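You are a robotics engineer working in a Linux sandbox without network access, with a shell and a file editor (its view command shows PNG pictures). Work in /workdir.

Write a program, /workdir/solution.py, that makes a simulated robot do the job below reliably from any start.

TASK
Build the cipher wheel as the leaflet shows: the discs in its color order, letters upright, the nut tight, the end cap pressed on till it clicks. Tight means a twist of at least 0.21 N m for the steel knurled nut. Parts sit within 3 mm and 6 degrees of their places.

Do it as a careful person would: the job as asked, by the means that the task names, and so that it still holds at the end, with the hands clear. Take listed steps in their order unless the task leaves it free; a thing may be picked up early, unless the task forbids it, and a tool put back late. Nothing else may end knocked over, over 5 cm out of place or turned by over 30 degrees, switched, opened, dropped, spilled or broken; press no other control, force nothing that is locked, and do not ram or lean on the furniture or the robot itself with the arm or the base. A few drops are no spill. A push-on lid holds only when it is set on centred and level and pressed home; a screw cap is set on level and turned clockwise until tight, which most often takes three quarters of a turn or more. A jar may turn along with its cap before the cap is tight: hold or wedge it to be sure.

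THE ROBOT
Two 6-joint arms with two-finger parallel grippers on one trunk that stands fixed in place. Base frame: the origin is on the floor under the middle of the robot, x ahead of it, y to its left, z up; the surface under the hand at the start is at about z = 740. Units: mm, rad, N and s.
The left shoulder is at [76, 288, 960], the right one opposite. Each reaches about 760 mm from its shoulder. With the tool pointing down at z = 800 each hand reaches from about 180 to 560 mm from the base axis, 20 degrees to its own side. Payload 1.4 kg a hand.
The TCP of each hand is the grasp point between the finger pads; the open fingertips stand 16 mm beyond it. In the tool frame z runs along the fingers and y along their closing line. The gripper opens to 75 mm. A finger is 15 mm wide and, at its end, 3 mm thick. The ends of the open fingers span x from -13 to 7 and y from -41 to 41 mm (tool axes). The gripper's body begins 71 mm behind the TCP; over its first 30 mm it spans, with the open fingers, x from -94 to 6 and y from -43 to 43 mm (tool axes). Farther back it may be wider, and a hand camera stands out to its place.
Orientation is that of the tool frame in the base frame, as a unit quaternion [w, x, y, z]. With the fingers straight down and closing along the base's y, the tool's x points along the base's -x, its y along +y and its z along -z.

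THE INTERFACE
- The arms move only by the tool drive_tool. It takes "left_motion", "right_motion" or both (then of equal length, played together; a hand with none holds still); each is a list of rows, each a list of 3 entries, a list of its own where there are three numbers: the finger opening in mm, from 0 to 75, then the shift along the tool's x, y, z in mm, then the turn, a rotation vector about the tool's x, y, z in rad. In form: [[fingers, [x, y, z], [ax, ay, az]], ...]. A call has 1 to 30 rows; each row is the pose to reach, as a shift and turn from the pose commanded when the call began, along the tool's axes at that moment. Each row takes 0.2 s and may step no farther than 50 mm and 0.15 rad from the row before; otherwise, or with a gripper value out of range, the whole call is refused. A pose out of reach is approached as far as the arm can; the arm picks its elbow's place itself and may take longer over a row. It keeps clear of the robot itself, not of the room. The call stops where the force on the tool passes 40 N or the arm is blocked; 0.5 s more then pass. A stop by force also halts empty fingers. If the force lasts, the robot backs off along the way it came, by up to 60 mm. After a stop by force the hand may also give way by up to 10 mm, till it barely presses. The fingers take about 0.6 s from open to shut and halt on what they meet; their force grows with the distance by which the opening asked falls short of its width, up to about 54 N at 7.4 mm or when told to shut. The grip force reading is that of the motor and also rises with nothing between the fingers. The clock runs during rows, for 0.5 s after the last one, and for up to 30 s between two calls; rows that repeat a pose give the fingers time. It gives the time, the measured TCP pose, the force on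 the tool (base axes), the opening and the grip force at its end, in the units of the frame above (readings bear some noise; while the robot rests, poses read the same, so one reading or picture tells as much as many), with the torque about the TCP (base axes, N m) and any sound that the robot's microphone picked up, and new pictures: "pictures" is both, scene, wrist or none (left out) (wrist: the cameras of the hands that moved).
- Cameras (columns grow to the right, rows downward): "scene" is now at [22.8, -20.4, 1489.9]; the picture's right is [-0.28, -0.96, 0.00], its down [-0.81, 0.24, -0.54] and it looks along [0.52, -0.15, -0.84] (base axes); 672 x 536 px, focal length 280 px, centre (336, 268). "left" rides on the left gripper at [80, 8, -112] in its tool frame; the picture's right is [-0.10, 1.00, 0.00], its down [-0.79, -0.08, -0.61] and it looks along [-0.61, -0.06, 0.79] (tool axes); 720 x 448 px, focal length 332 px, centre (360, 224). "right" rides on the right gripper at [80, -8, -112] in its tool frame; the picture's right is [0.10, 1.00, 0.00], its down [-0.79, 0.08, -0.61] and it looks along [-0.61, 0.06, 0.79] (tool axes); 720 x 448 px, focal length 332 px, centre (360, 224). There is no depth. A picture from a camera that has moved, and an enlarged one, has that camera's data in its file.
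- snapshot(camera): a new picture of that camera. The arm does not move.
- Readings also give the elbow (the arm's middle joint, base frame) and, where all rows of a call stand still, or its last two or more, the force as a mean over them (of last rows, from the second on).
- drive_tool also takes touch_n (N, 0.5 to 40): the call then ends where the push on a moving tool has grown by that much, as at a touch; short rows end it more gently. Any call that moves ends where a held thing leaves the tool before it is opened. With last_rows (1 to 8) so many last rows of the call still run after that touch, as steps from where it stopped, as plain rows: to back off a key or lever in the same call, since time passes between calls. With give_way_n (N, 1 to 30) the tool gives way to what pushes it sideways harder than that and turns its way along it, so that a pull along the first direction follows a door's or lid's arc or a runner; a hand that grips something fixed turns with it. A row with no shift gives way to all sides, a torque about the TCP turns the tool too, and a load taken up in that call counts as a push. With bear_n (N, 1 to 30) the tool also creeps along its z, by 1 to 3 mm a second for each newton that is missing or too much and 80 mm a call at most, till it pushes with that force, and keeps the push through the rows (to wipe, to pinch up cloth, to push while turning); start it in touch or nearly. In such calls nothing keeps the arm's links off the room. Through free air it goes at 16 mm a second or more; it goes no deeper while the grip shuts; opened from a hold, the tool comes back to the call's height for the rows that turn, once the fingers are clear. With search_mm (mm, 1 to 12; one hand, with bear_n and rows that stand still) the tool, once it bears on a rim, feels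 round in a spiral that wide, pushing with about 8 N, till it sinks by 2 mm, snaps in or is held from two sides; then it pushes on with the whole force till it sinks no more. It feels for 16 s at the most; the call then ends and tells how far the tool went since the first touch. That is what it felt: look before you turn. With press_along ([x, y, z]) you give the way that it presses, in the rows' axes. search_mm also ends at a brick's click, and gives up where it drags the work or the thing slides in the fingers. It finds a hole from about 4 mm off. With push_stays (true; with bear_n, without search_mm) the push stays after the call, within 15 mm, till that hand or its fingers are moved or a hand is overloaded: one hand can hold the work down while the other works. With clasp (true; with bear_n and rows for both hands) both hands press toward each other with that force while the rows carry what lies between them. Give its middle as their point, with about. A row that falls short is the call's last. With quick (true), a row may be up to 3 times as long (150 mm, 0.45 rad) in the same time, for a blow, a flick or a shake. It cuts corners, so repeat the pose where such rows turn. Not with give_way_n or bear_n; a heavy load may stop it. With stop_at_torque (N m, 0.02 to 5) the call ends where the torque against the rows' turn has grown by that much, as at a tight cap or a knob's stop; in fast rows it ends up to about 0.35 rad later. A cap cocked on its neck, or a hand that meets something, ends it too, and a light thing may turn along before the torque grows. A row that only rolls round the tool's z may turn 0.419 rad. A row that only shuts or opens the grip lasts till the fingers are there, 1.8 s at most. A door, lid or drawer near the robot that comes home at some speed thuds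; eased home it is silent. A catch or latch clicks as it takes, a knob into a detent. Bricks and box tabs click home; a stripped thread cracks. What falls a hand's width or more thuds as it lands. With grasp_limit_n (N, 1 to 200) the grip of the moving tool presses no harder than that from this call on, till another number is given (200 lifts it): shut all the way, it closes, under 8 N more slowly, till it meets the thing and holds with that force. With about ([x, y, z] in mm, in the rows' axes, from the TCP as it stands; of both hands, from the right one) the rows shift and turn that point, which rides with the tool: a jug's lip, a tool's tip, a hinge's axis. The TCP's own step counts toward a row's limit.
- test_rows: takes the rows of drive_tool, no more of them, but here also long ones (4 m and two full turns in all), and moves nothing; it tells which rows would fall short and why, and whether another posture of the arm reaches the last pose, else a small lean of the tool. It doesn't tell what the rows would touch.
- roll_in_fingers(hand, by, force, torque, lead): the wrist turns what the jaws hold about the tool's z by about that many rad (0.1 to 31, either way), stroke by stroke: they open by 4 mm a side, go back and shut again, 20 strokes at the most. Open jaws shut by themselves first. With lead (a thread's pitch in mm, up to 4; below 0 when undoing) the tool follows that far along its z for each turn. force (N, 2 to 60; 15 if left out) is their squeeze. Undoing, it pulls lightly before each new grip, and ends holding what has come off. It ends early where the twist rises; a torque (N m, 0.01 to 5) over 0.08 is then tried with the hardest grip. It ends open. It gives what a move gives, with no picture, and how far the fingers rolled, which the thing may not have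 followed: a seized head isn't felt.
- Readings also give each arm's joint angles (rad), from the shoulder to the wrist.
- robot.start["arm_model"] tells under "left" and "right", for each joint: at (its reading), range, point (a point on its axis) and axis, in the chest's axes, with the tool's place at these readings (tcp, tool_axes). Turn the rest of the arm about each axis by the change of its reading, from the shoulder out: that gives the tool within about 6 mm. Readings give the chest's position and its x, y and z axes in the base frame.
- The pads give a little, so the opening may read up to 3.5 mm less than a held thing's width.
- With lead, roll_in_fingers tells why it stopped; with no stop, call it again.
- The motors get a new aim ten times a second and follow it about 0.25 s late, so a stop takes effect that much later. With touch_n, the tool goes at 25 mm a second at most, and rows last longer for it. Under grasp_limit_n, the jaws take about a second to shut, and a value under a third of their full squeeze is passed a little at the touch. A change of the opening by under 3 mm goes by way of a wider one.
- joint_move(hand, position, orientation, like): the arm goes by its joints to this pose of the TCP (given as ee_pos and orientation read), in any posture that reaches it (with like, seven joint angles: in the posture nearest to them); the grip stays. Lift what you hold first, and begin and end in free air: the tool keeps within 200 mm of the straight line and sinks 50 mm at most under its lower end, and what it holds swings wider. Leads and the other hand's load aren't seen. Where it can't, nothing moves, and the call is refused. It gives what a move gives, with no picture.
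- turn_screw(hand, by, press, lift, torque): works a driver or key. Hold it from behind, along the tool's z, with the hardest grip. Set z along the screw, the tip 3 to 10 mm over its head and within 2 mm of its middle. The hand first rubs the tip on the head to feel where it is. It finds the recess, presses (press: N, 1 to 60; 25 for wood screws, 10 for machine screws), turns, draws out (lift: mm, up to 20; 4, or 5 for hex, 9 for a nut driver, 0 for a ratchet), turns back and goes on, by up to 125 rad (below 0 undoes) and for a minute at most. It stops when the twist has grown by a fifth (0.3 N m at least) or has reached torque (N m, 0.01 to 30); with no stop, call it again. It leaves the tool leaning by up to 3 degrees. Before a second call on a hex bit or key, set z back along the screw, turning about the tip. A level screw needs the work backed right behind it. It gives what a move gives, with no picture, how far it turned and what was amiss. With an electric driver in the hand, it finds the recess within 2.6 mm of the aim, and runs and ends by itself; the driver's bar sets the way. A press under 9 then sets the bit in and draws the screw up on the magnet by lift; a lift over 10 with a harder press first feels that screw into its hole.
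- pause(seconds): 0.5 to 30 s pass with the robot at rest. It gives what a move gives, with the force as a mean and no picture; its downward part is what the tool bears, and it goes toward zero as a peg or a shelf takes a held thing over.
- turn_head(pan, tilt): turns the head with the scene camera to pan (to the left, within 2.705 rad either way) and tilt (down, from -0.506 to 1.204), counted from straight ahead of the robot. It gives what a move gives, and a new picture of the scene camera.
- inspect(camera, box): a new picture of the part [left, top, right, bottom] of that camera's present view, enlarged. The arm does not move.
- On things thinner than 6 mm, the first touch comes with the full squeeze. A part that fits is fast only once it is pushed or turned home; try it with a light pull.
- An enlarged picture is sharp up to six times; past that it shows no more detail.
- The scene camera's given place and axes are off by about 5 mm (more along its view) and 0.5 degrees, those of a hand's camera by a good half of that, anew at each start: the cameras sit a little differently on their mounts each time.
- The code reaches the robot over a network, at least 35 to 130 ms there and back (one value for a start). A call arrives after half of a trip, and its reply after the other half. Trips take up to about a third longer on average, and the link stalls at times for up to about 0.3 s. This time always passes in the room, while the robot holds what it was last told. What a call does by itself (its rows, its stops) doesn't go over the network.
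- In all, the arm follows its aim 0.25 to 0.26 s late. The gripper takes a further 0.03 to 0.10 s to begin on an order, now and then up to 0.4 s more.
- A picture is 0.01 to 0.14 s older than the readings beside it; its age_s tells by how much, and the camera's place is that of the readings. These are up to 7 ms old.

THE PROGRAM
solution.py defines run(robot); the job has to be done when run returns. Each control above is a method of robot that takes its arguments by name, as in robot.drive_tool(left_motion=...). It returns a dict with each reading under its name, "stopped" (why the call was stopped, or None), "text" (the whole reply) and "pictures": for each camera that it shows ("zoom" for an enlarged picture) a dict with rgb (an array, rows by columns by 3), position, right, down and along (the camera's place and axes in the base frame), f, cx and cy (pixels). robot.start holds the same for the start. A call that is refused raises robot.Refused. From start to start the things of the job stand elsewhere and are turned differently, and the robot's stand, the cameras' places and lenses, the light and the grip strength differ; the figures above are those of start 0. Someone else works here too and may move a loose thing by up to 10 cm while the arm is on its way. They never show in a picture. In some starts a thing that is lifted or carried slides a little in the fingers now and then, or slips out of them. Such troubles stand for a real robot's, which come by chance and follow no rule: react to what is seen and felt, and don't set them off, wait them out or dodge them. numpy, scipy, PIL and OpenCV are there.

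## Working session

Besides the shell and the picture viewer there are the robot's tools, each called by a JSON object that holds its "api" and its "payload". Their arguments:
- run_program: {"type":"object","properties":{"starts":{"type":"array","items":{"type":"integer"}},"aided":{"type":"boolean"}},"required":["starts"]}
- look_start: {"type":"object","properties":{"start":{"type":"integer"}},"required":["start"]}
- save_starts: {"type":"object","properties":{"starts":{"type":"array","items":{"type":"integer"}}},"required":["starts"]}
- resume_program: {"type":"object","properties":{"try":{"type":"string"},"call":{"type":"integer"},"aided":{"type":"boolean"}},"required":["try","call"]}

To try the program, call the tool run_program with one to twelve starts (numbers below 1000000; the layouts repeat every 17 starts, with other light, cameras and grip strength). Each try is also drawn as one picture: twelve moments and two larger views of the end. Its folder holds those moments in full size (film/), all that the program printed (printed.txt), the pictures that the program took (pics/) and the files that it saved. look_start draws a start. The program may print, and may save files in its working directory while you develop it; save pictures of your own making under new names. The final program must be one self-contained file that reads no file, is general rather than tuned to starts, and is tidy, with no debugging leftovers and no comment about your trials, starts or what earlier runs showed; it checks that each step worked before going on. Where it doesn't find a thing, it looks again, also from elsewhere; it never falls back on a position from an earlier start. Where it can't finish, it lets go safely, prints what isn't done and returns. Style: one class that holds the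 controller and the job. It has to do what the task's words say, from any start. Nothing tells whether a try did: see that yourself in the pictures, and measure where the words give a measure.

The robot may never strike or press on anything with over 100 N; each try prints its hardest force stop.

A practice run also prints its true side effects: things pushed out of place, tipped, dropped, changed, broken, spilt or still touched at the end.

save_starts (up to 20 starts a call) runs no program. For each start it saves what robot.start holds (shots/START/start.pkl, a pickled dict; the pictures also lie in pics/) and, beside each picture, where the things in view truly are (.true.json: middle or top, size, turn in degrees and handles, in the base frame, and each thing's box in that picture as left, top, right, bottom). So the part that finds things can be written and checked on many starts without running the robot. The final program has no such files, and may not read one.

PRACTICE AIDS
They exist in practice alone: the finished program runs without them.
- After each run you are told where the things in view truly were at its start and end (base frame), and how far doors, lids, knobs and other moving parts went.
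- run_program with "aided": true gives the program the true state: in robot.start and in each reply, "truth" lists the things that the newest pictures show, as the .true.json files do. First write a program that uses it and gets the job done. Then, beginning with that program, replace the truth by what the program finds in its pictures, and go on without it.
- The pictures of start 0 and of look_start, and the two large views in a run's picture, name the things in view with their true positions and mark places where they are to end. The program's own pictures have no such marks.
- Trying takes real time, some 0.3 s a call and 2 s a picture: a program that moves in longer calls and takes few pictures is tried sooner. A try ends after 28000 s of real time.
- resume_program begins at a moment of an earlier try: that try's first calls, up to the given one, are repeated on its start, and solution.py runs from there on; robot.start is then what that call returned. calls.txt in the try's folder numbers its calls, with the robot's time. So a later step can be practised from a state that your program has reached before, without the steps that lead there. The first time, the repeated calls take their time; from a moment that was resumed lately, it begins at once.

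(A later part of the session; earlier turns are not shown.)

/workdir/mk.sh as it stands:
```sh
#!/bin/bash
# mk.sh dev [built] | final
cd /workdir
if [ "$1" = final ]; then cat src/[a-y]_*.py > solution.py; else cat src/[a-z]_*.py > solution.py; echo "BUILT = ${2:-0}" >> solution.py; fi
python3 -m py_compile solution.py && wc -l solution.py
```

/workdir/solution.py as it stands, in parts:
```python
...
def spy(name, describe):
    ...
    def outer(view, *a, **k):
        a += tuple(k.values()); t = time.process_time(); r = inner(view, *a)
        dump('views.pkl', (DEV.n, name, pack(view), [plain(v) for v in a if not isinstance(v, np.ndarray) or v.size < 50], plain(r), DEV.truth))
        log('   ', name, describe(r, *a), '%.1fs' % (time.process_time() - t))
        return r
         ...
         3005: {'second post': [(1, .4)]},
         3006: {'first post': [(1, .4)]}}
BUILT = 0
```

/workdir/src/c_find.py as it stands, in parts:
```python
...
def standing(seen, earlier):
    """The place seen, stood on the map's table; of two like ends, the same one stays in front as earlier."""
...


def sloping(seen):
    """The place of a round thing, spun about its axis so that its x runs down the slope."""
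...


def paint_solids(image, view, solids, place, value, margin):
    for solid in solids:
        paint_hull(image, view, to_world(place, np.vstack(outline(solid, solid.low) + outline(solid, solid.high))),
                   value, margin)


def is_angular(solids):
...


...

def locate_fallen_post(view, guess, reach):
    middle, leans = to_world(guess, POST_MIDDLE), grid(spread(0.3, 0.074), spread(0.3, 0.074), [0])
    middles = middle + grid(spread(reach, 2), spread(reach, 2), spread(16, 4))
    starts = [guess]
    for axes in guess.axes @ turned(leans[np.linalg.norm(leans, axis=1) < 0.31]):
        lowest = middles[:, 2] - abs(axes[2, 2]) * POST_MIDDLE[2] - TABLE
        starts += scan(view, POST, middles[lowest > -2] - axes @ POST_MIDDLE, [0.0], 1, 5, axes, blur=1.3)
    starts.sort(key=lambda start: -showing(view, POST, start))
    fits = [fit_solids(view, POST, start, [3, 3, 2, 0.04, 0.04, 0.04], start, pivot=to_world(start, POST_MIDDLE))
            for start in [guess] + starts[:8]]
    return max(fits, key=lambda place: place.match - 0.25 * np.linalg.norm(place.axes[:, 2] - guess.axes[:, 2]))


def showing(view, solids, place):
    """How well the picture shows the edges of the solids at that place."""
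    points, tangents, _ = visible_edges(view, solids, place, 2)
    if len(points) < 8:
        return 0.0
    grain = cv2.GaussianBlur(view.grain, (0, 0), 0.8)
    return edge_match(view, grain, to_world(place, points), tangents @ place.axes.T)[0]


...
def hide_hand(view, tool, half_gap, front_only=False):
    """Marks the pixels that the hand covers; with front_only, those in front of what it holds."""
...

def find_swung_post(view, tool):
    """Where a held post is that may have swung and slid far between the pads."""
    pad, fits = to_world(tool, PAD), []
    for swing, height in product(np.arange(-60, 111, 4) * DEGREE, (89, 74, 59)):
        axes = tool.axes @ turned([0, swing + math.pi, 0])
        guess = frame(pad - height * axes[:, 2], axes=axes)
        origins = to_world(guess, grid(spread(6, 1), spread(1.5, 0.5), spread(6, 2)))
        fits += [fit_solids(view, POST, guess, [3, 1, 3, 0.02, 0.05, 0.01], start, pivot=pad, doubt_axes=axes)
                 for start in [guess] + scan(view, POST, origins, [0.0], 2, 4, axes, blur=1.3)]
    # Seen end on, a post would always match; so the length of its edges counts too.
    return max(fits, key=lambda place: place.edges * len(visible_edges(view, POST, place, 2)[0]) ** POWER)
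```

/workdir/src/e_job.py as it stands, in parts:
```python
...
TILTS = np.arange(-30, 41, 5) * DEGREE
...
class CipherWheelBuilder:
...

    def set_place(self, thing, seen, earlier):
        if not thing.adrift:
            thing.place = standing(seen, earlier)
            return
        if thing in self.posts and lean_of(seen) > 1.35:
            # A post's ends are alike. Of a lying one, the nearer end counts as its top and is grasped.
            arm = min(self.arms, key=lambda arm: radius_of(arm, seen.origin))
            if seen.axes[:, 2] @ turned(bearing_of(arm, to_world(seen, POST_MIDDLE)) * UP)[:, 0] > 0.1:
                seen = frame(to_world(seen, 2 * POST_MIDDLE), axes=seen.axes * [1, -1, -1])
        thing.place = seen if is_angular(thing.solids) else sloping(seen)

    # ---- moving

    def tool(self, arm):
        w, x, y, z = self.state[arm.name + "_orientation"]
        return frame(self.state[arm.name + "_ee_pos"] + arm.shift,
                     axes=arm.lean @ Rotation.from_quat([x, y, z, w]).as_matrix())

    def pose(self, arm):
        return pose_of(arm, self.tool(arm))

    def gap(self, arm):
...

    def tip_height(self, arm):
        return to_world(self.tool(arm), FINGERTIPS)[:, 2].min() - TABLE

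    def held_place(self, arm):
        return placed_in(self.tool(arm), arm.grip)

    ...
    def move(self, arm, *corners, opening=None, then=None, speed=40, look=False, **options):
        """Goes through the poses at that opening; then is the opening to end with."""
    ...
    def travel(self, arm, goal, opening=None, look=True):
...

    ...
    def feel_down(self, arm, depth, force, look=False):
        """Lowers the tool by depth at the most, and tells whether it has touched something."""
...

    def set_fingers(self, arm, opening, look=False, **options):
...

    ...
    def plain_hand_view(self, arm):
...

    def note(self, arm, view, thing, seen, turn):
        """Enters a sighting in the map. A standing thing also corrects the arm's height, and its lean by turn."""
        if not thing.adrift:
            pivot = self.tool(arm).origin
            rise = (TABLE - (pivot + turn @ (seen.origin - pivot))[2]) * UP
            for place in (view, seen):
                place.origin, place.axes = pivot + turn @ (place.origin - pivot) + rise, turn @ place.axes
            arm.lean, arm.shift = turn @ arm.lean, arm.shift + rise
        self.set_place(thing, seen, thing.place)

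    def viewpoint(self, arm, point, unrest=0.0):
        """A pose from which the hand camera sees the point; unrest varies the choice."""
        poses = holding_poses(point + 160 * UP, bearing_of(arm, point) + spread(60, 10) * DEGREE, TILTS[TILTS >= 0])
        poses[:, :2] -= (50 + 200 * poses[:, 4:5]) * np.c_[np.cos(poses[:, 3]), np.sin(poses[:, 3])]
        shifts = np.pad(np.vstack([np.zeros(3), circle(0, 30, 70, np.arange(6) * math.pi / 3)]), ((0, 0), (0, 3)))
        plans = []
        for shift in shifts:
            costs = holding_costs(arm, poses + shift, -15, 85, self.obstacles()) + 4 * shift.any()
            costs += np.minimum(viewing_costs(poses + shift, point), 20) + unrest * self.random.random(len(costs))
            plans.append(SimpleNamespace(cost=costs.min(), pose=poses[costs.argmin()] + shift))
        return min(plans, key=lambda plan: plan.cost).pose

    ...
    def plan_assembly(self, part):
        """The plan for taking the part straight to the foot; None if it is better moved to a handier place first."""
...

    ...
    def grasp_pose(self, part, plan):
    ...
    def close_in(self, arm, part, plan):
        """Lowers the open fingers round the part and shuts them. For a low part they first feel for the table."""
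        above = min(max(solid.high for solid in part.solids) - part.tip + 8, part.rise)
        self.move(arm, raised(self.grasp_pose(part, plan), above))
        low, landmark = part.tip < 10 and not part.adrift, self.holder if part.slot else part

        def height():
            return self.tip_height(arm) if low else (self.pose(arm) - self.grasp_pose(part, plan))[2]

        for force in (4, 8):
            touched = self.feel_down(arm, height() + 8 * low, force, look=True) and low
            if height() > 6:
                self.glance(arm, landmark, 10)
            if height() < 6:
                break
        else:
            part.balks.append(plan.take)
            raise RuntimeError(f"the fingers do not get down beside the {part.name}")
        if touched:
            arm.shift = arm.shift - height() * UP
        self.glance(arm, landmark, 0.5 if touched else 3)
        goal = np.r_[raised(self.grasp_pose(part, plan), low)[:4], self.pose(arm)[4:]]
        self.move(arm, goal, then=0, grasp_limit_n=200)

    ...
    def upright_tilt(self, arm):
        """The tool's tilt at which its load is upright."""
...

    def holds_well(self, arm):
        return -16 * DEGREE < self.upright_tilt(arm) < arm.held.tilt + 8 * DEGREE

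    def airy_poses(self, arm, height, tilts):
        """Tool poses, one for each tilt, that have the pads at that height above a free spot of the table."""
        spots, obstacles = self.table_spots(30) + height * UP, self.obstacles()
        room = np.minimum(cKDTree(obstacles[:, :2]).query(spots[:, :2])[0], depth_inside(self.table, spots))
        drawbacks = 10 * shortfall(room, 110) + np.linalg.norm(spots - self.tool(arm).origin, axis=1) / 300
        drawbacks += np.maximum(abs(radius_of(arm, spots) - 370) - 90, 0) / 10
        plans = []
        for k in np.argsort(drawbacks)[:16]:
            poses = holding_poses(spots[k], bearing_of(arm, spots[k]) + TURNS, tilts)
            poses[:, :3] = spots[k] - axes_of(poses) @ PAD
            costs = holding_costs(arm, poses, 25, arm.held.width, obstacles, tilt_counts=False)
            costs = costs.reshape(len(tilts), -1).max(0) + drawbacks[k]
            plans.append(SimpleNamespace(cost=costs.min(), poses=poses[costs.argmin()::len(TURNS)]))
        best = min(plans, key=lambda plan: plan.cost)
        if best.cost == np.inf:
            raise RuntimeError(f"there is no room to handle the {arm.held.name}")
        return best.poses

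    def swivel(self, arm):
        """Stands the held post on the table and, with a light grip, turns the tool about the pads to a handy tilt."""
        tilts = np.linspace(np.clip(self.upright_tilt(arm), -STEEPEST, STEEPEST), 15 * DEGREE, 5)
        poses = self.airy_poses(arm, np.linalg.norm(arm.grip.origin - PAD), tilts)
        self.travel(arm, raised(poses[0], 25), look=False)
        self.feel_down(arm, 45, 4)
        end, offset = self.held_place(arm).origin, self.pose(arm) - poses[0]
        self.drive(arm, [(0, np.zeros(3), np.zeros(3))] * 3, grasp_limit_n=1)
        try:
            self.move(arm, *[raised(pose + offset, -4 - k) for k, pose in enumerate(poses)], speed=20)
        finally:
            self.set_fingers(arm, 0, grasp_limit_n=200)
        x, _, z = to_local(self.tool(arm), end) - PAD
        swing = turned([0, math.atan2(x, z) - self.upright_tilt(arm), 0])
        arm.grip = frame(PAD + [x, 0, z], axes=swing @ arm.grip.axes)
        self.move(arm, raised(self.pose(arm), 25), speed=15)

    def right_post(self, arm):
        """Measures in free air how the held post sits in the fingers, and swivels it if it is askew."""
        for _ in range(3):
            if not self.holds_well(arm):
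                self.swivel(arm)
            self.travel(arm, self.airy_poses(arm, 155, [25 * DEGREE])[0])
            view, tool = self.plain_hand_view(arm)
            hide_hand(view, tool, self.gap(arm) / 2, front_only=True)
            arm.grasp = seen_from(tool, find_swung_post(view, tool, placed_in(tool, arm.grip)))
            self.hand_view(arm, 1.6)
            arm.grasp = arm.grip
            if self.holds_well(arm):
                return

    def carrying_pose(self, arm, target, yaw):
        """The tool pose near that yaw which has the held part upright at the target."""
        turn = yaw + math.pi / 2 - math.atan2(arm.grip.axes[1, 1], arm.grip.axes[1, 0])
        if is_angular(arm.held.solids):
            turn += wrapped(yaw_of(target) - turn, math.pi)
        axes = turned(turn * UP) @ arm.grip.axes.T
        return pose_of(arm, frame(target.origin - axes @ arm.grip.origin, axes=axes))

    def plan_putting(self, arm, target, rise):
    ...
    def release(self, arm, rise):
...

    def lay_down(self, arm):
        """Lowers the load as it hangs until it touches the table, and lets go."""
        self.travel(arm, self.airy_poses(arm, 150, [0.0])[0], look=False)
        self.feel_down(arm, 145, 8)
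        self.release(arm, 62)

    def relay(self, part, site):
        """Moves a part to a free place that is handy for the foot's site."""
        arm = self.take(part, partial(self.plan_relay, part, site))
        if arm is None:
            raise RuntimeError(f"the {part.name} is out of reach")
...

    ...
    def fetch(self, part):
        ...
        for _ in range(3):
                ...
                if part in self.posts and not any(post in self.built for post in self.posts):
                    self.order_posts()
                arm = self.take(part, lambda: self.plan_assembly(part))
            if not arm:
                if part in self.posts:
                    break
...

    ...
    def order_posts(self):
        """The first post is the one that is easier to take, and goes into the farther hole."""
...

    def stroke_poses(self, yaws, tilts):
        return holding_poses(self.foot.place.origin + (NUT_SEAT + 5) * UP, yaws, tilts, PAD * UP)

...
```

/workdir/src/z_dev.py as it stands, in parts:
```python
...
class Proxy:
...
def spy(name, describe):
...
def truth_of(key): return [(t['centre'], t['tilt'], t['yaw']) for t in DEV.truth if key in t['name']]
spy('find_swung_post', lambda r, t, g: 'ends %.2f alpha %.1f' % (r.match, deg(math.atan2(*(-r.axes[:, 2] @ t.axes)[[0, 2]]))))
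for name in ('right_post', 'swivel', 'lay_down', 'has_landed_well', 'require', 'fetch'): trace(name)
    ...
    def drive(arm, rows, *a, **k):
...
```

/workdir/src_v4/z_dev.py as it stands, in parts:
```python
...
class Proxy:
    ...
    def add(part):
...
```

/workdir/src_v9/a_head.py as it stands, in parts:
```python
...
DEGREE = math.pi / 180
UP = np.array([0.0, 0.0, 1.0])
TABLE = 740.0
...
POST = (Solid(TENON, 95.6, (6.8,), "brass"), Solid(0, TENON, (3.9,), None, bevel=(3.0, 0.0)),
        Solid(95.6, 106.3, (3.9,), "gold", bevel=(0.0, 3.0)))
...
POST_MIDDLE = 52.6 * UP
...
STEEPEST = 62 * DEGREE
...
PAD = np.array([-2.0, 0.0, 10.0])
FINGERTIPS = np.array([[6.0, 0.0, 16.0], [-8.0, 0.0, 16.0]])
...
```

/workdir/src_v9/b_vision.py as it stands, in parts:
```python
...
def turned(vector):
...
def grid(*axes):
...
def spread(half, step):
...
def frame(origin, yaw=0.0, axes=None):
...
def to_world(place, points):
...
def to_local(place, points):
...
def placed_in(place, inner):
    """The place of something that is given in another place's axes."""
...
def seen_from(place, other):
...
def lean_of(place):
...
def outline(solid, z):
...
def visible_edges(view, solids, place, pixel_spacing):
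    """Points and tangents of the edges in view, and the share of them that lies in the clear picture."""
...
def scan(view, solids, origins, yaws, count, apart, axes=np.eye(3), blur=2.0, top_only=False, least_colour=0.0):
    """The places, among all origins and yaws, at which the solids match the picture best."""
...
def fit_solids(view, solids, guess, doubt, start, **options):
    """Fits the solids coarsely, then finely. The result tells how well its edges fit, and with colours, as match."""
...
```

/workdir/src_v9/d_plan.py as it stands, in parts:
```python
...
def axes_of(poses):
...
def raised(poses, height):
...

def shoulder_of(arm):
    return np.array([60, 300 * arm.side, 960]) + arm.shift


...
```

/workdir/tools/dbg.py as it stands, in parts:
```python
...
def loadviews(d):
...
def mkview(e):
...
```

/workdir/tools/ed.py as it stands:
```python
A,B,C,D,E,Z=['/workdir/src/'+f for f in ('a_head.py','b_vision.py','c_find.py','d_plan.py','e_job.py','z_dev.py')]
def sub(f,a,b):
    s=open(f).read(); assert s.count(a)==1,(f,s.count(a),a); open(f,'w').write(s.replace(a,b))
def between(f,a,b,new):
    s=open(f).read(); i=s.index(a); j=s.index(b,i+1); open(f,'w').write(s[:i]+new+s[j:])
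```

```bash
cd /workdir; python3 - <<'E'
exec(open('tools/ed.py').read())
s=open(C).read(); i=s.index('def find_swung_post(')
open(C,'w').write(s[:i]+'''def find_swung_post(view, tool, expected):
    """Where a held post is that may have swung and slid far between the pads.

    It mirrors the table, so faint edges count. Seen end on, it would always match, so their length counts too.
    """
    view.grain *= ((view.contrast + 2.5) / (view.contrast + 1))[..., None]
    pad, fits = to_world(tool, PAD), []
    for swing, height in product(np.arange(-60, 111, 4) * DEGREE, (89, 74, 59)):
        axes = tool.axes @ turned([0, swing + math.pi, 0])
        guess = frame(pad - height * axes[:, 2], axes=axes)
        origins = to_world(guess, grid(spread(6, 1), spread(1.5, 0.5), spread(6, 2)))
        fits += [fit_solids(view, POST, guess, [3, 1, 3, 0.02, 0.05, 0.01], start, pivot=pad, doubt_axes=axes)
                 for start in [guess] + scan(view, POST, origins, [0.0], 2, 4, axes, blur=1.3)]

    def evidence(place):
        length = len(visible_edges(view, POST, place, 2)[0])
        return (place.edges - 0.2) * math.sqrt(length) * (1.5 + place.axes[:, 2] @ expected.axes[:, 2])

    return max(fits, key=evidence)
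''')
between(C,'def locate_fallen_post(','def showing(','''def locate_fallen_post(view, guess, reach):
    middle, leans = to_world(guess, POST_MIDDLE), grid(spread(0.3, 0.074), spread(0.52, 0.074), [0])
    middles = middle + grid(spread(reach, 2), spread(reach, 2), spread(24, 4))
    starts = [guess]
    for axes in sloping(guess).axes @ turned(leans[np.linalg.norm(leans / [0.31, 0.53, 1], axis=1) < 1]):
        lowest = middles[:, 2] - abs(axes[2, 2]) * POST_MIDDLE[2] - TABLE
        starts += scan(view, POST, middles[lowest > -2] - axes @ POST_MIDDLE, [0.0], 1, 5, axes, blur=1.3)
    starts.sort(key=lambda start: -showing(view, POST, start))
    fits = [fit_solids(view, POST, start, [3, 3, 2, 0.04, 0.04, 0.04], start, pivot=to_world(start, POST_MIDDLE))
            for start in [guess] + starts[:12]]
    return max(fits, key=lambda place: place.match - 0.2 * np.linalg.norm(place.axes[:, 2] - guess.axes[:, 2]))


''')
sub(C,'''def paint_solids(''','''def height_of(solids, place):
    """How far a thing's lowest point is above the table."""
    rims = [line for solid in solids for z in (solid.low, solid.high) for line in outline(solid, z)]
    return to_world(place, np.vstack(rims))[:, 2].min() - TABLE


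def paint_solids(''')
between(E,'    def set_place(','    # ---- moving','''    def set_place(self, thing, seen, earlier):
        if not thing.adrift:
            thing.place = standing(seen, earlier)
        elif thing in self.posts and seen.axes[:, 2] @ (earlier or seen).axes[:, 2] < -0.5:
            thing.place = end_for_end(seen)
        else:
            thing.place = seen if is_angular(thing.solids) else sloping(seen)

''')
sub(C,'''def height_of(''','''def end_for_end(post):
    """The same place of a post, with its other end counted as the top."""
    return sloping(frame(to_world(post, 2 * POST_MIDDLE), axes=post.axes * [1, -1, -1]))


def height_of(''')
between(E,'    def note(','    def viewpoint(','''    def note(self, arm, view, thing, seen, turn):
        """Enters a sighting in the map. A thing on the table also corrects the arm's height, and its lean by turn."""
        pivot = self.tool(arm).origin
        height = height_of(thing.solids, seen) if thing.adrift else (pivot + turn @ (seen.origin - pivot))[2] - TABLE
        if height < 7 or not thing.adrift:
            for place in (view, seen):
                place.origin, place.axes = pivot + turn @ (place.origin - pivot) - height * UP, turn @ place.axes
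            arm.lean, arm.shift = turn @ arm.lean, arm.shift - height * UP
        self.set_place(thing, seen, thing.place)

''')
sub(E,'''        low, landmark = part.tip < 10 and not part.adrift, self.holder if part.slot else part
''','''        landmark = self.holder if part.slot else part
        low = tip_height(self.grasp_pose(part, plan)) < 5.5
''')
sub(E,'''            return self.tip_height(arm) if low else (self.pose(arm) - self.grasp_pose(part, plan))[2]''','''            return tip_height(self.pose(arm)) if low else (self.pose(arm) - self.grasp_pose(part, plan))[2]''')
between(E,'    def tip_height(','    def held_place(','')
sub(D,'''def shoulder_of(''','''def tip_height(pose):
    return pose[2] + (FINGERTIPS @ axes_of(pose)[2]).min() - TABLE


def shoulder_of(''')
between(E,'    def holds_well(','    def airy_poses(','''    def holds_by_top(self, arm):
        return np.linalg.norm(arm.grip.origin - PAD) > arm.held.tip - 10

    def holds_well(self, arm):
        return -16 * DEGREE < self.upright_tilt(arm) < arm.held.tilt + 8 * DEGREE and self.holds_by_top(arm)

''')
between(E,'    def swivel(','    def carrying_pose(','''    def swivel(self, arm):
        """Stands the held post on the table and, with a light grip, turns the tool about the pads to a handy tilt.

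        Tells whether the post is so held that it can be stood up.
        """
        if abs(self.upright_tilt(arm)) > STEEPEST + 8 * DEGREE or not self.holds_by_top(arm):
            return False
        tilts = np.linspace(np.clip(self.upright_tilt(arm), -STEEPEST, STEEPEST), 15 * DEGREE, 5)
        poses = self.airy_poses(arm, np.linalg.norm(arm.grip.origin - PAD), tilts)
        self.travel(arm, raised(poses[0], 25), look=False)
        self.feel_down(arm, 50, 4)
        end, offset = self.held_place(arm).origin, self.pose(arm) - poses[0]
        if end[2] < TABLE - 18:
            return False
        self.drive(arm, [(0, np.zeros(3), np.zeros(3))] * 3, grasp_limit_n=1)
        try:
            self.move(arm, *[raised(pose + offset, -4 - k) for k, pose in enumerate(poses)], speed=20)
        finally:
            self.set_fingers(arm, 0, grasp_limit_n=200)
        x, _, z = to_local(self.tool(arm), end) - PAD
        swing = turned([0, math.atan2(x, z) - self.upright_tilt(arm), 0])
        arm.grip = frame(PAD + swing @ (arm.grip.origin - PAD), axes=swing @ arm.grip.axes)
        self.move(arm, raised(self.pose(arm), 25), speed=15)
        return True

    def right_post(self, arm):
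        """Measures in free air how the held post sits in the fingers, and swivels it if it is askew."""
        for _ in range(3):
            hopeful = self.holds_well(arm) or self.swivel(arm)
            if not hopeful and self.upright_tilt(arm) < -STEEPEST:
                return
            self.travel(arm, self.airy_poses(arm, 155, [25 * DEGREE])[0])
            view, tool = self.plain_hand_view(arm)
            hide_hand(view, tool, self.gap(arm) / 2, front_only=True)
            arm.grip = arm.grasp = seen_from(tool, find_swung_post(view, tool, placed_in(tool, arm.grip)))
            if self.holds_well(arm) or not hopeful:
                return

''')
between(E,'    def lay_down(','    def relay(','''    def lay_down(self, arm):
        """Lowers the load, as flat as the hand can hold it, until it touches the table, and lets go."""
        upright = self.upright_tilt(arm)
        tilt = np.clip(upright - math.copysign(math.pi / 2, upright) * (arm.held in self.posts), -20 * DEGREE, TILTS[-1])
        overhang = np.linalg.norm(arm.grip.origin - PAD) * abs(math.cos(tilt - upright))
        self.travel(arm, self.airy_poses(arm, overhang + 45, [tilt])[0], look=False)
        self.feel_down(arm, tip_height(self.pose(arm)) + 8, 6)
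        self.release(arm, 62)

''')
sub(E,'''                    self.order_posts()
''','''                    self.order_posts()
                if part in self.posts and not part.slot and lean_of(part.place) > 1:
                    self.choose_top(part)
''')
sub(E,'''    def stroke_poses(''','''    def choose_top(self, post):
        """A post's ends are alike. Of a lying one, the end that is easier to grasp counts as its top."""
        def cost(place):
            post.place = place
            plan = self.plan_assembly(post)
            return plan.cost if plan else np.inf

        post.place = min([post.place, end_for_end(post.place)], key=cost)

    def stroke_poses(''')
sub(Z,"spy('find_swung_post', lambda r, t, g: 'ends %.2f alpha %.1f' % (r.match,","spy('find_swung_post', lambda r, t, g: 'len %.0f edges %.2f alpha %.1f' % (np.linalg.norm(r.origin - to_world(t, PAD)), r.edges,")
E
grep -n "'showing'" src/z_dev.py | cut -c1-160; grep -n 'tip_height' src/*.py | cut -c1-120
cat > tools/fallenbench.py <<'E'
exec(open('/workdir/tools/dbg.py').read())
import os
for d in sys.argv[1:]:
    seen=set()
    for e in loadviews(d):
        if e.name!='locate_fallen_post' or e.n in seen or e.args[1]<15: continue
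        seen.add(e.n); t0=time.time(); r=locate_fallen_post(mkview(e),*e.args)
        ps=[x for x in e.truth if 'brass post' in x['name']]
        if not ps: continue
        p=min(ps,key=lambda x:np.linalg.norm(x['centre']-to_world(e.args[0],POST_MIDDLE)))
        f=lambda r:'m %.2f err %s lean %3.0f'%(r.match,np.round(to_world(r,POST_MIDDLE)-p['centre']),math.degrees(lean_of(r)))
        print(d[-4:],e.n,f(e.result),'->',f(r),'true',p['tilt'],'%.0fs'%(time.time()-t0))
E
python3 tools/fallenbench.py runs/034_start148 > /tmp/a.txt & python3 tools/fallenbench.py runs/030_start300[0-6] > /tmp/b.txt; wait; cat /tmp/a.txt /tmp/b.txt
```

```text
53:spy('showing', lambda r, *a: '%.2f' % r)
src/d_plan.py:13:def tip_height(pose):
src/e_job.py:561:        low = tip_height(self.grasp_pose(part, plan)) < 5.5
src/e_job.py:564:            return tip_height(self.pose(arm)) if low else (self.pose(arm) - self.grasp_pose(part, plan)
src/e_job.py:717:        self.feel_down(arm, tip_height(self.pose(arm)) + 8, 6)
t148 146 m 0.52 err [ 33. -12. -25.] lean  91 -> m 0.72 err [-4. -6.  2.] lean 113 true 65 4s
t148 150 m 0.53 err [ 16.   5. -17.] lean  87 -> m 0.53 err [ 16.   5. -17.] lean  87 true 65 3s
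t148 151 m 0.55 err [35.  7.  1.] lean  87 -> m 0.59 err [29.  5.  7.] lean  89 true 65 3s
t148 152 m 0.57 err [36.  8.  2.] lean  87 -> m 0.57 err [36.  8.  2.] lean  87 true 65 5s
t148 183 m 0.14 err [6. 2. 2.] lean 103 -> m 0.13 err [ 6. -5.  2.] lean  77 true 92 3s
t148 192 m 0.07 err [5. 0. 2.] lean  90 -> m 0.07 err [5. 0. 2.] lean  90 true 92 3s
t148 193 m 0.16 err [23. -5. 19.] lean  73 -> m 0.33 err [ 1. -4. 26.] lean  47 true 92 3s
t148 202 m 0.78 err [-2.  0. -1.] lean  97 -> m 0.78 err [-2.  0. -1.] lean  97 true 90 3s
t148 216 m 0.64 err [-3.  1. -2.] lean  91 -> m 0.64 err [-3.  1. -2.] lean  91 true 90 3s
t148 236 m 0.34 err [ -7. -16.  12.] lean  94 -> m 0.36 err [ -8. -17.   9.] lean  87 true 90 3s
t148 237 m 0.43 err [-14. -15.  11.] lean  94 -> m 0.43 err [-14. -15.  11.] lean  94 true 90 4s
t148 238 m 0.55 err [ -9. -15.  -3.] lean  88 -> m 0.61 err [ -7. -16.  -8.] lean  87 true 90 4s
t148 270 m 0.65 err [-9. -6.  8.] lean  85 -> m 0.62 err [-10.  -6.  11.] lean  84 true 90 2s
t148 271 m 0.48 err [-11.  -7.   9.] lean  85 -> m 0.48 err [-11.  -7.   9.] lean  85 true 90 4s
t148 303 m 0.61 err [-3. -6. -1.] lean  90 -> m 0.61 err [-3. -6. -1.] lean  90 true 90 3s
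3000 47 m 0.41 err [-1. -2. -1.] lean  89 -> m 0.41 err [-1. -2. -1.] lean  89 true 90 4s
3000 48 m 0.59 err [1. 3. 5.] lean  89 -> m 0.59 err [1. 3. 5.] lean  89 true 90 3s
3000 87 m 0.51 err [ 6.  4. -3.] lean   1 -> m 0.51 err [ 6.  4. -3.] lean   1 true 0 4sTraceback (most recent call last):
  File "/workdir/tools/fallenbench.py", line 5, in <module>
    for e in loadviews(d):
             ~~~~~~~~~^^^
  File "<string>", line 27, in loadviews
FileNotFoundError: [Errno 2] No such file or directory: 'runs/030_start3001/views.pkl'
```

```bash
cd /workdir; python3 - <<'E'
exec(open('tools/ed.py').read())
sub(Z,"        a += tuple(k.values()); t = time.process_time(); r = inner(view, *a)\n","        a += tuple(k.values()); t = time.process_time(); r = inner(view, *a)\n        if name == 'showing' and a[0] is POST: return r\n")
sub(Z,"         3006: {'first post': [(1, .4)]}}","""         3006: {'first post': [(1, .4)]},
         3007: {'first post': [(1, .8)]},
         3008: {'second post': [(1, .6)]},
         3009: {'first post': [(1, .3)]},
         3010: {'second post': [(1, .2)]}}""")
E
./mk.sh dev; python3 -c "import ast;ast.parse(open('solution.py').read())"
```

```text
2062 solution.py
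```

{"api": "run_program", "payload": {"starts": [3000,3001,3003,3004,3005,3006,3007,3008], "aided": true}}

```text
start 3000: the program ran to its end; ended at 190 s after 94 calls; force stops 0; side effects: none; picture: runs/035_start3000/film.png
truly, at the start (base frame, mm): green iron foot middle [567.0, -45.0, 810.0], turned -52.0 degrees; blue cipher disc middle [373.0, -86.0, 746.0], turned 165.0 degrees; yellow cipher disc middle [587.0, 189.0, 746.0], turned 124.0 degrees; red cipher disc middle [410.0, -182.0, 746.0], turned 79.0 degrees; white cipher disc middle [412.0, -260.0, 746.0], turned -95.0 degrees; purple cipher disc middle [612.0, 75.0, 746.0], turned 151.0 degrees; orange cipher disc middle [493.0, -217.0, 746.0], turned 103.0 degrees; teal cipher disc middle [424.0, 87.0, 746.0], turned -13.0 degrees; brass post middle [606.0, -164.0, 799.0], turned 71.0 degrees; brass post middle [590.0, -209.0, 799.0], turned 71.0 degrees; maple bridge middle [453.0, -83.0, 745.0], turned -101.0 degrees; steel knurled nut middle [518.0, 60.0, 747.0], turned -94.0 degrees; white end cap middle [441.0, 145.0, 750.0], turned -76.0 degrees; red stamp handle middle [410.0, 420.0, 768.0], turned -90.0 degrees; letter block middle [425.0, 550.0, 756.0], turned -90.0 degrees; letter frame middle [474.0, 420.0, 765.0], turned -90.0 degrees
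truly, at the end (base frame, mm): green iron foot middle [457.0, -18.0, 810.0], turned -51.0 degrees; blue cipher disc middle [373.0, -86.0, 746.0], turned 165.0 degrees; yellow cipher disc middle [587.0, 189.0, 746.0], turned 124.0 degrees; red cipher disc middle [410.0, -182.0, 746.0], turned 79.0 degrees; white cipher disc middle [412.0, -260.0, 746.0], turned -95.0 degrees; purple cipher disc middle [612.0, 75.0, 746.0], turned 151.0 degrees; orange cipher disc middle [493.0, -217.0, 746.0], turned 103.0 degrees; teal cipher disc middle [424.0, 87.0, 746.0], turned -13.0 degrees; brass post middle [606.0, -164.0, 799.0], turned 71.0 degrees; brass post middle [647.0, -48.0, 747.0], turned -171.0 degrees; maple bridge middle [488.0, -145.0, 745.0], turned -159.0 degrees; steel knurled nut middle [518.0, 60.0, 747.0], turned -94.0 degrees; white end cap middle [441.0, 145.0, 750.0], turned -76.0 degrees; red stamp handle middle [410.0, 420.0, 768.0], turned -90.0 degrees; letter block middle [425.0, 550.0, 756.0], turned -90.0 degrees; cipher leaflet middle [481.0, -538.0, 873.0], turned -89.0 degrees
truly, parts that move: hole punch lever turns from 0 (shut) to 27 (open) degrees: -0 at the start, -0 to -0 on the way, -0 at the end; crayon case lid turns from 0 (shut) to 115 (open) degrees: -0 at the start, -0 to -0 on the way, -0 at the end
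Trying to put on the first post: the first post has slipped out of the fingers.
Trying to put on the first post: no hand brings the first post to the foot.
Trying to put on the first post: no hand brings the first post to the foot.
Trying to put on the first post: no hand brings the first post to the foot.
Trying to put on the first post: no hand brings the first post to the foot.
Trying to put on the first post: no hand brings the first post to the foot.
Trying to put on the first post: no hand brings the first post to the foot.
Not done: put on the first post; put on the second post; put on the bridge; put on the nut; tighten the nut; press on the end cap.

start 3001: the program ran to its end; ended at 453 s after 161 calls; force stops 0; side effects: none; picture: runs/035_start3001/film.png
truly, at the start (base frame, mm): green iron foot middle [477.0, 2.0, 810.0], turned 7.0 degrees; blue cipher disc middle [272.0, -180.0, 746.0], turned -93.0 degrees; yellow cipher disc middle [518.0, 212.0, 746.0], turned 65.0 degrees; red cipher disc middle [301.0, 163.0, 746.0], turned -120.0 degrees; white cipher disc middle [344.0, -171.0, 746.0], turned -86.0 degrees; purple cipher disc middle [519.0, 104.0, 746.0], turned -124.0 degrees; orange cipher disc middle [337.0, -84.0, 746.0], turned -169.0 degrees; teal cipher disc middle [374.0, 249.0, 746.0], turned 89.0 degrees; brass post middle [427.0, -119.0, 799.0], turned 80.0 degrees; brass post middle [419.0, -166.0, 799.0], turned 80.0 degrees; maple bridge middle [434.0, 147.0, 745.0], turned -98.0 degrees; steel knurled nut middle [264.0, 266.0, 747.0], turned 167.0 degrees; white end cap middle [493.0, 325.0, 750.0], turned 76.0 degrees; post holder middle [423.0, -143.0, 748.0], turned -100.0 degrees; brass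 thumb nut middle [375.0, 344.0, 747.0], turned 90.0 degrees; brass thumb nut middle [355.0, 398.0, 747.0], turned 90.0 degrees
truly, at the end (base frame, mm): green iron foot middle [412.0, -7.0, 810.0], turned 7.0 degrees; blue cipher disc middle [272.0, -180.0, 746.0], turned -93.0 degrees; yellow cipher disc middle [518.0, 212.0, 746.0], turned 65.0 degrees; red cipher disc middle [301.0, 163.0, 746.0], turned -120.0 degrees; white cipher disc middle [344.0, -171.0, 746.0], turned -86.0 degrees; purple cipher disc middle [519.0, 104.0, 746.0], turned -124.0 degrees; orange cipher disc middle [337.0, -84.0, 746.0], turned -169.0 degrees; teal cipher disc middle [374.0, 249.0, 746.0], turned 89.0 degrees; brass post middle [452.0, -2.0, 800.0], turned 16.0 degrees; brass post middle [373.0, -12.0, 800.0], turned -100.0 degrees; maple bridge middle [434.0, 147.0, 745.0], turned -98.0 degrees; steel knurled nut middle [264.0, 266.0, 747.0], turned 167.0 degrees; white end cap middle [493.0, 325.0, 750.0], turned 76.0 degrees; red stamp handle middle [310.0, 520.0, 768.0], turned -90.0 degrees; cipher leaflet middle [396.0, -439.0, 873.0], turned -90.0 degrees; brass thumb nut middle [355.0, 398.0, 747.0], turned 90.0 degrees
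truly, parts that move: crayon case lid turns from 0 (shut) to 115 (open) degrees: -0 at the start, -0 to -0 on the way, -0 at the end; hole punch lever turns from 0 (shut) to 27 (open) degrees: -0 at the start, -0 to -0 on the way, -0 at the end
Trying to put on the first post: the first post has slipped out of the fingers.
Trying to put on the first post: the fingers do not get down beside the first post.
Trying to put on the second post: the second post has slipped out of the fingers.
The cipher wheel is built.

start 3003: the program ran to its end; ended at 753 s after 260 calls; force stops 0; side effects: none; picture: runs/035_start3003/film.png
truly, at the start (base frame, mm): green iron foot middle [391.0, -45.0, 810.0], turned -93.0 degrees; blue cipher disc middle [275.0, -270.0, 746.0], turned -146.0 degrees; yellow cipher disc middle [246.0, 156.0, 746.0], turned 6.0 degrees; red cipher disc middle [343.0, 103.0, 746.0], turned 110.0 degrees; white cipher disc middle [345.0, -164.0, 746.0], turned 97.0 degrees; purple cipher disc middle [365.0, 178.0, 746.0], turned -87.0 degrees; orange cipher disc middle [256.0, -170.0, 746.0], turned -168.0 degrees; teal cipher disc middle [455.0, 134.0, 746.0], turned 59.0 degrees; brass post middle [408.0, -199.0, 799.0], turned 88.0 degrees; brass post middle [407.0, -247.0, 799.0], turned 88.0 degrees; maple bridge middle [285.0, 0.0, 745.0], turned -87.0 degrees; steel knurled nut middle [228.0, 31.0, 747.0], turned 42.0 degrees; white end cap middle [422.0, -138.0, 750.0], turned -82.0 degrees; post holder middle [408.0, -223.0, 748.0], turned -92.0 degrees; brass thumb nut middle [325.0, 244.0, 747.0], turned 90.0 degrees; hole punch lever middle [552.0, -350.0, 795.0], turned to -0.0 degrees (shut 0.0, open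 27.0)
truly, at the end (base frame, mm): green iron foot middle [391.0, -45.0, 810.0], turned -93.0 degrees; blue cipher disc middle [275.0, -270.0, 746.0], turned -146.0 degrees; yellow cipher disc middle [246.0, 156.0, 746.0], turned 6.0 degrees; red cipher disc middle [343.0, 103.0, 746.0], turned 110.0 degrees; white cipher disc middle [345.0, -164.0, 746.0], turned 97.0 degrees; purple cipher disc middle [365.0, 178.0, 746.0], turned -87.0 degrees; orange cipher disc middle [251.0, -160.0, 746.0], turned -164.0 degrees; teal cipher disc middle [455.0, 134.0, 746.0], turned 59.0 degrees; brass post middle [334.0, -95.0, 760.0], turned 31.0 degrees; brass post middle [389.0, -85.0, 800.0], turned -55.0 degrees; maple bridge middle [285.0, 0.0, 745.0], turned -87.0 degrees; steel knurled nut middle [228.0, 31.0, 747.0], turned 42.0 degrees; white end cap middle [422.0, -138.0, 750.0], turned -82.0 degrees; cipher leaflet middle [319.0, -536.0, 873.0], turned -88.0 degrees; red stamp handle middle [260.0, 420.0, 768.0], turned -90.0 degrees; letter block middle [275.0, 550.0, 756.0], turned -90.0 degrees
truly, parts that move: hole punch lever turns from 0 (shut) to 27 (open) degrees: -0 at the start, -0 to -0 on the way, -0 at the end; crayon case lid turns from 0 (shut) to 115 (open) degrees: -0 at the start, -0 to -0 on the way, -0 at the end
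Trying to put on the first post: the first post has slipped out of the fingers.
Trying to put on the first post: the right arm was stopped on its way (stopped in row 3 (right hand): the held thing left the tool; the commanded pose is now the measured one).
Trying to put on the first post: no hand brings the first post to the foot.
Trying to put on the first post: the fingers do not get down beside the first post.
Trying to put on the second post: the fingers have not closed on the second post.
Trying to put on the second post: the second post has slipped out of the fingers.
Trying to put on the second post: the fingers have not closed on the second post.
Trying to put on the second post: the second post is not seen in its place.
Trying to put on the second post: the fingers do not get down beside the second post.
The cipher wheel is built.

start 3004: the program ran to its end; ended at 440 s after 155 calls; force stops 1, the hardest at 40 N; side effects: none; picture: runs/035_start3004/film.png
truly, at the start (base frame, mm): green iron foot middle [414.0, 14.0, 810.0], turned -16.0 degrees; blue cipher disc middle [257.0, -117.0, 746.0], turned 67.0 degrees; yellow cipher disc middle [377.0, 323.0, 746.0], turned -19.0 degrees; red cipher disc middle [215.0, 298.0, 746.0], turned -163.0 degrees; white cipher disc middle [188.0, 73.0, 746.0], turned 162.0 degrees; purple cipher disc middle [408.0, 128.0, 746.0], turned -118.0 degrees; orange cipher disc middle [284.0, 131.0, 746.0], turned 18.0 degrees; teal cipher disc middle [288.0, 236.0, 746.0], turned 99.0 degrees; brass post middle [398.0, -118.0, 799.0], turned 80.0 degrees; brass post middle [390.0, -165.0, 799.0], turned 80.0 degrees; maple bridge middle [294.0, 2.0, 745.0], turned 102.0 degrees; steel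 knurled nut middle [217.0, 137.0, 747.0], turned 92.0 degrees; white end cap middle [224.0, 232.0, 750.0], turned -16.0 degrees; brass thumb nut middle [275.0, 344.0, 747.0], turned 90.0 degrees; letter block middle [330.0, 390.0, 756.0], turned -87.0 degrees; post holder middle [394.0, -141.0, 748.0], turned -100.0 degrees
truly, at the end (base frame, mm): green iron foot middle [414.0, 14.0, 810.0], turned -16.0 degrees; blue cipher disc middle [257.0, -117.0, 746.0], turned 67.0 degrees; yellow cipher disc middle [377.0, 323.0, 746.0], turned -19.0 degrees; red cipher disc middle [215.0, 298.0, 746.0], turned -163.0 degrees; white cipher disc middle [188.0, 73.0, 746.0], turned 162.0 degrees; purple cipher disc middle [408.0, 128.0, 746.0], turned -118.0 degrees; orange cipher disc middle [284.0, 131.0, 746.0], turned 18.0 degrees; teal cipher disc middle [288.0, 236.0, 746.0], turned 99.0 degrees; brass post middle [453.0, 4.0, 800.0], turned 129.0 degrees; brass post middle [376.0, 25.0, 800.0], turned 138.0 degrees; maple bridge middle [294.0, 2.0, 745.0], turned 102.0 degrees; steel knurled nut middle [217.0, 137.0, 747.0], turned 92.0 degrees; white end cap middle [224.0, 232.0, 750.0], turned -16.0 degrees; red stamp handle middle [210.0, 520.0, 768.0], turned -90.0 degrees; cipher leaflet middle [341.0, -421.0, 873.0], turned -88.0 degrees; brass thumb nut middle [255.0, 398.0, 747.0], turned 90.0 degrees
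truly, parts that move: crayon case lid turns from 0 (shut) to 115 (open) degrees: -0 at the start, -0 to -0 on the way, -0 at the end; hole punch lever turns from 0 (shut) to 27 (open) degrees: -0 at the start, -0 to -0 on the way, -0 at the end
Trying to put on the first post: the first post has slipped out of the fingers.
Trying to put on the first post: the left arm was stopped on its way (stopped in row 15 (left hand): the force on the tool passed its limit at 40 N (the readings are from after the stop); the commanded pose is now the measured one).
Trying to put on the first post: the left arm does not get where it is sent.
Trying to put on the first post: the left arm does not get where it is sent.
Trying to put on the first post: no hand brings the first post to the foot.
The cipher wheel is built.

start 3005: the program ran to its end; ended at 275 s after 113 calls; force stops 0; side effects: none; picture: runs/035_start3005/film.png
truly, at the start (base frame, mm): green iron foot middle [567.0, 57.0, 810.0], turned 1.0 degrees; blue cipher disc middle [423.0, 12.0, 746.0], turned -15.0 degrees; yellow cipher disc middle [433.0, 87.0, 746.0], turned -10.0 degrees; red cipher disc middle [428.0, 191.0, 746.0], turned -159.0 degrees; white cipher disc middle [460.0, -72.0, 746.0], turned -157.0 degrees; purple cipher disc middle [555.0, 191.0, 746.0], turned -111.0 degrees; orange cipher disc middle [366.0, -67.0, 746.0], turned -32.0 degrees; teal cipher disc middle [399.0, 279.0, 746.0], turned -8.0 degrees; brass post middle [553.0, -29.0, 799.0], turned 72.0 degrees; brass post middle [538.0, -75.0, 799.0], turned 72.0 degrees; maple bridge middle [337.0, 39.0, 745.0], turned 108.0 degrees; steel knurled nut middle [348.0, 144.0, 747.0], turned -34.0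 degrees; white end cap middle [307.0, -145.0, 750.0], turned -66.0 degrees; brass thumb nut middle [425.0, 344.0, 747.0], turned 90.0 degrees; cipher leaflet middle [426.0, -402.0, 873.0], turned -97.0 degrees; brass thumb nut middle [405.0, 398.0, 747.0], turned 90.0 degrees
truly, at the end (base frame, mm): green iron foot middle [343.0, 131.0, 810.0], turned 1.0 degrees; blue cipher disc middle [426.0, 7.0, 746.0], turned -11.0 degrees; yellow cipher disc middle [433.0, 87.0, 746.0], turned -10.0 degrees; red cipher disc middle [428.0, 191.0, 746.0], turned -159.0 degrees; white cipher disc middle [460.0, -72.0, 746.0], turned -157.0 degrees; purple cipher disc middle [555.0, 191.0, 746.0], turned -111.0 degrees; orange cipher disc middle [366.0, -67.0, 746.0], turned -32.0 degrees; teal cipher disc middle [399.0, 279.0, 746.0], turned -8.0 degrees; brass post middle [303.0, 130.0, 800.0], turned 80.0 degrees; brass post middle [383.0, 132.0, 800.0], turned 143.0 degrees; maple bridge middle [517.0, 294.0, 745.0], turned 179.0 degrees; steel knurled nut middle [348.0, 227.0, 747.0], turned -109.0 degrees; white end cap middle [307.0, -145.0, 750.0], turned -66.0 degrees; red stamp handle middle [360.0, 520.0, 768.0], turned -90.0 degrees; cipher leaflet middle [426.0, -402.0, 873.0], turned -97.0 degrees; brass thumb nut middle [405.0, 398.0, 747.0], turned 90.0 degrees
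truly, parts that move: crayon case lid turns from 0 (shut) to 115 (open) degrees: -0 at the start, -0 to -0 on the way, -0 at the end; hole punch lever turns from 0 (shut) to 27 (open) degrees: -0 at the start, -0 to -0 on the way, -0 at the end
Trying to put on the second post: the second post has slipped out of the fingers.
The cipher wheel is built.

start 3006: the program ran to its end; ended at 190 s after 79 calls; force stops 0; side effects: none; picture: runs/035_start3006/film.png
truly, at the start (base frame, mm): green iron foot middle [615.0, -14.0, 810.0], turned -20.0 degrees; blue cipher disc middle [452.0, -265.0, 746.0], turned 60.0 degrees; yellow cipher disc middle [557.0, 143.0, 746.0], turned -105.0 degrees; red cipher disc middle [398.0, 165.0, 746.0], turned -170.0 degrees; white cipher disc middle [547.0, -123.0, 746.0], turned 149.0 degrees; purple cipher disc middle [458.0, 83.0, 746.0], turned -85.0 degrees; orange cipher disc middle [459.0, -184.0, 746.0], turned -89.0 degrees; teal cipher disc middle [500.0, 14.0, 746.0], turned 2.0 degrees; brass post middle [582.0, -223.0, 799.0], turned 76.0 degrees; brass post middle [571.0, -270.0, 799.0], turned 76.0 degrees; maple bridge middle [375.0, 2.0, 745.0], turned -107.0 degrees; steel knurled nut middle [604.0, 211.0, 747.0], turned 60.0 degrees; white end cap middle [435.0, -126.0, 750.0], turned 11.0 degrees; red stamp handle middle [410.0, 420.0, 768.0], turned -90.0 degrees; letter block middle [425.0, 550.0, 756.0], turned -90.0 degrees; letter frame middle [474.0, 420.0, 765.0], turned -90.0 degrees
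truly, at the end (base frame, mm): green iron foot middle [441.0, -87.0, 810.0], turned -19.0 degrees; blue cipher disc middle [452.0, -265.0, 746.0], turned 60.0 degrees; yellow cipher disc middle [557.0, 143.0, 746.0], turned -105.0 degrees; red cipher disc middle [398.0, 165.0, 746.0], turned -170.0 degrees; white cipher disc middle [552.0, -121.0, 746.0], turned 148.0 degrees; purple cipher disc middle [458.0, 83.0, 746.0], turned -85.0 degrees; orange cipher disc middle [459.0, -184.0, 746.0], turned -89.0 degrees; teal cipher disc middle [500.0, 14.0, 746.0], turned 2.0 degrees; brass post middle [479.0, -100.0, 800.0], turned -169.0 degrees; brass post middle [403.0, -73.0, 800.0], turned 83.0 degrees; maple bridge middle [375.0, 2.0, 745.0], turned -107.0 degrees; steel knurled nut middle [604.0, 211.0, 747.0], turned 60.0 degrees; white end cap middle [396.0, -159.0, 750.0], turned 23.0 degrees; red stamp handle middle [410.0, 420.0, 768.0], turned -90.0 degrees; letter block middle [425.0, 550.0, 756.0], turned -90.0 degrees; letter frame middle [474.0, 420.0, 765.0], turned -90.0 degrees
truly, parts that move: crayon case lid turns from 0 (shut) to 115 (open) degrees: -0 at the start, -0 to -0 on the way, -0 at the end; hole punch lever turns from 0 (shut) to 27 (open) degrees: -0 at the start, -0 to -0 on the way, -0 at the end
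Trying to put on the first post: the first post has slipped out of the fingers.
The cipher wheel is built.

start 3007: the program ran to its end; ended at 161 s after 65 calls; force stops 0; side effects: none; picture: runs/035_start3007/film.png
truly, at the start (base frame, mm): green iron foot middle [437.0, -24.0, 810.0], turned -46.0 degrees; blue cipher disc middle [262.0, -223.0, 746.0], turned 83.0 degrees; yellow cipher disc middle [460.0, 268.0, 746.0], turned -20.0 degrees; red cipher disc middle [331.0, 107.0, 746.0], turned -175.0 degrees; white cipher disc middle [351.0, -176.0, 746.0], turned -115.0 degrees; purple cipher disc middle [409.0, 110.0, 746.0], turned -63.0 degrees; orange cipher disc middle [267.0, -117.0, 746.0], turned -44.0 degrees; teal cipher disc middle [381.0, 231.0, 746.0], turned 58.0 degrees; brass post middle [438.0, -166.0, 799.0], turned 110.0 degrees; brass post middle [454.0, -211.0, 799.0], turned 110.0 degrees; maple bridge middle [244.0, -1.0, 745.0], turned -116.0 degrees; steel knurled nut middle [269.0, 112.0, 747.0], turned -174.0 degrees; white end cap middle [311.0, 222.0, 750.0], turned 4.0 degrees; post holder middle [446.0, -189.0, 748.0], turned -70.0 degrees; brass thumb nut middle [325.0, 294.0, 747.0], turned 90.0 degrees; hole punch lever middle [552.0, -300.0, 795.0], turned to -0.0 degrees (shut 0.0, open 27.0)
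truly, at the end (base frame, mm): green iron foot middle [437.0, -24.0, 810.0], turned -46.0 degrees; blue cipher disc middle [262.0, -223.0, 746.0], turned 83.0 degrees; yellow cipher disc middle [460.0, 268.0, 746.0], turned -20.0 degrees; red cipher disc middle [331.0, 107.0, 746.0], turned -175.0 degrees; white cipher disc middle [351.0, -176.0, 746.0], turned -115.0 degrees; purple cipher disc middle [409.0, 110.0, 746.0], turned -63.0 degrees; orange cipher disc middle [267.0, -117.0, 746.0], turned -44.0 degrees; teal cipher disc middle [381.0, 231.0, 746.0], turned 58.0 degrees; brass post middle [464.0, -53.0, 800.0], turned 146.0 degrees; brass post middle [409.0, 5.0, 800.0], turned -17.0 degrees; maple bridge middle [244.0, -1.0, 745.0], turned -116.0 degrees; steel knurled nut middle [269.0, 112.0, 747.0], turned -174.0 degrees; white end cap middle [311.0, 222.0, 750.0], turned 4.0 degrees; cipher leaflet middle [324.0, -485.0, 873.0], turned -90.0 degrees; red stamp handle middle [260.0, 470.0, 768.0], turned -90.0 degrees; brass thumb nut middle [305.0, 348.0, 747.0], turned 90.0 degrees
truly, parts that move: hole punch lever turns from 0 (shut) to 27 (open) degrees: -0 at the start, -0 to -0 on the way, -0 at the end; crayon case lid turns from 0 (shut) to 115 (open) degrees: -0 at the start, -0 to -0 on the way, -0 at the end
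Trying to put on the first post: the first post has slipped out of the fingers.
The cipher wheel is built.

start 3008: the program ran to its end; ended at 160 s after 69 calls; force stops 0; side effects: none; picture: runs/035_start3008/film.png
truly, at the start (base frame, mm): green iron foot middle [458.0, 3.0, 810.0], turned -99.0 degrees; blue cipher disc middle [308.0, -211.0, 746.0], turned 83.0 degrees; yellow cipher disc middle [510.0, 229.0, 746.0], turned 62.0 degrees; red cipher disc middle [390.0, 202.0, 746.0], turned 152.0 degrees; white cipher disc middle [400.0, -166.0, 746.0], turned -22.0 degrees; purple cipher disc middle [481.0, 139.0, 746.0], turned -74.0 degrees; orange cipher disc middle [319.0, -130.0, 746.0], turned -25.0 degrees; teal cipher disc middle [289.0, 221.0, 746.0], turned 36.0 degrees; brass post middle [477.0, -179.0, 799.0], turned 96.0 degrees; brass post middle [483.0, -226.0, 799.0], turned 96.0 degrees; maple bridge middle [343.0, -10.0, 745.0], turned -64.0 degrees; steel knurled nut middle [345.0, 113.0, 747.0], turned 0.0 degrees; white end cap middle [267.0, 110.0, 750.0], turned -40.0 degrees; post holder middle [480.0, -202.0, 748.0], turned -84.0 degrees; brass thumb nut middle [375.0, 294.0, 747.0], turned 90.0 degrees; hole punch lever middle [602.0, -300.0, 795.0], turned to -0.0 degrees (shut 0.0, open 27.0)
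truly, at the end (base frame, mm): green iron foot middle [458.0, 3.0, 810.0], turned -99.0 degrees; blue cipher disc middle [308.0, -211.0, 746.0], turned 83.0 degrees; yellow cipher disc middle [510.0, 229.0, 746.0], turned 62.0 degrees; red cipher disc middle [390.0, 202.0, 746.0], turned 152.0 degrees; white cipher disc middle [400.0, -166.0, 746.0], turned -22.0 degrees; purple cipher disc middle [481.0, 139.0, 746.0], turned -74.0 degrees; orange cipher disc middle [319.0, -130.0, 746.0], turned -25.0 degrees; teal cipher disc middle [289.0, 221.0, 746.0], turned 36.0 degrees; brass post middle [464.0, 43.0, 800.0], turned 150.0 degrees; brass post middle [452.0, -36.0, 800.0], turned 82.0 degrees; maple bridge middle [340.0, -11.0, 745.0], turned -68.0 degrees; steel knurled nut middle [345.0, 113.0, 747.0], turned 0.0 degrees; white end cap middle [267.0, 110.0, 750.0], turned -40.0 degrees; red stamp handle middle [310.0, 470.0, 768.0], turned -90.0 degrees; cipher leaflet middle [396.0, -487.0, 873.0], turned -91.0 degrees; brass thumb nut middle [355.0, 348.0, 747.0], turned 90.0 degrees
truly, parts that move: hole punch lever turns from 0 (shut) to 27 (open) degrees: -0 at the start, -0 to -0 on the way, -0 at the end; crayon case lid turns from 0 (shut) to 115 (open) degrees: -0 at the start, -0 to -0 on the way, -0 at the end
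Trying to put on the second post: the second post has slipped out of the fingers.
The cipher wheel is built.
```

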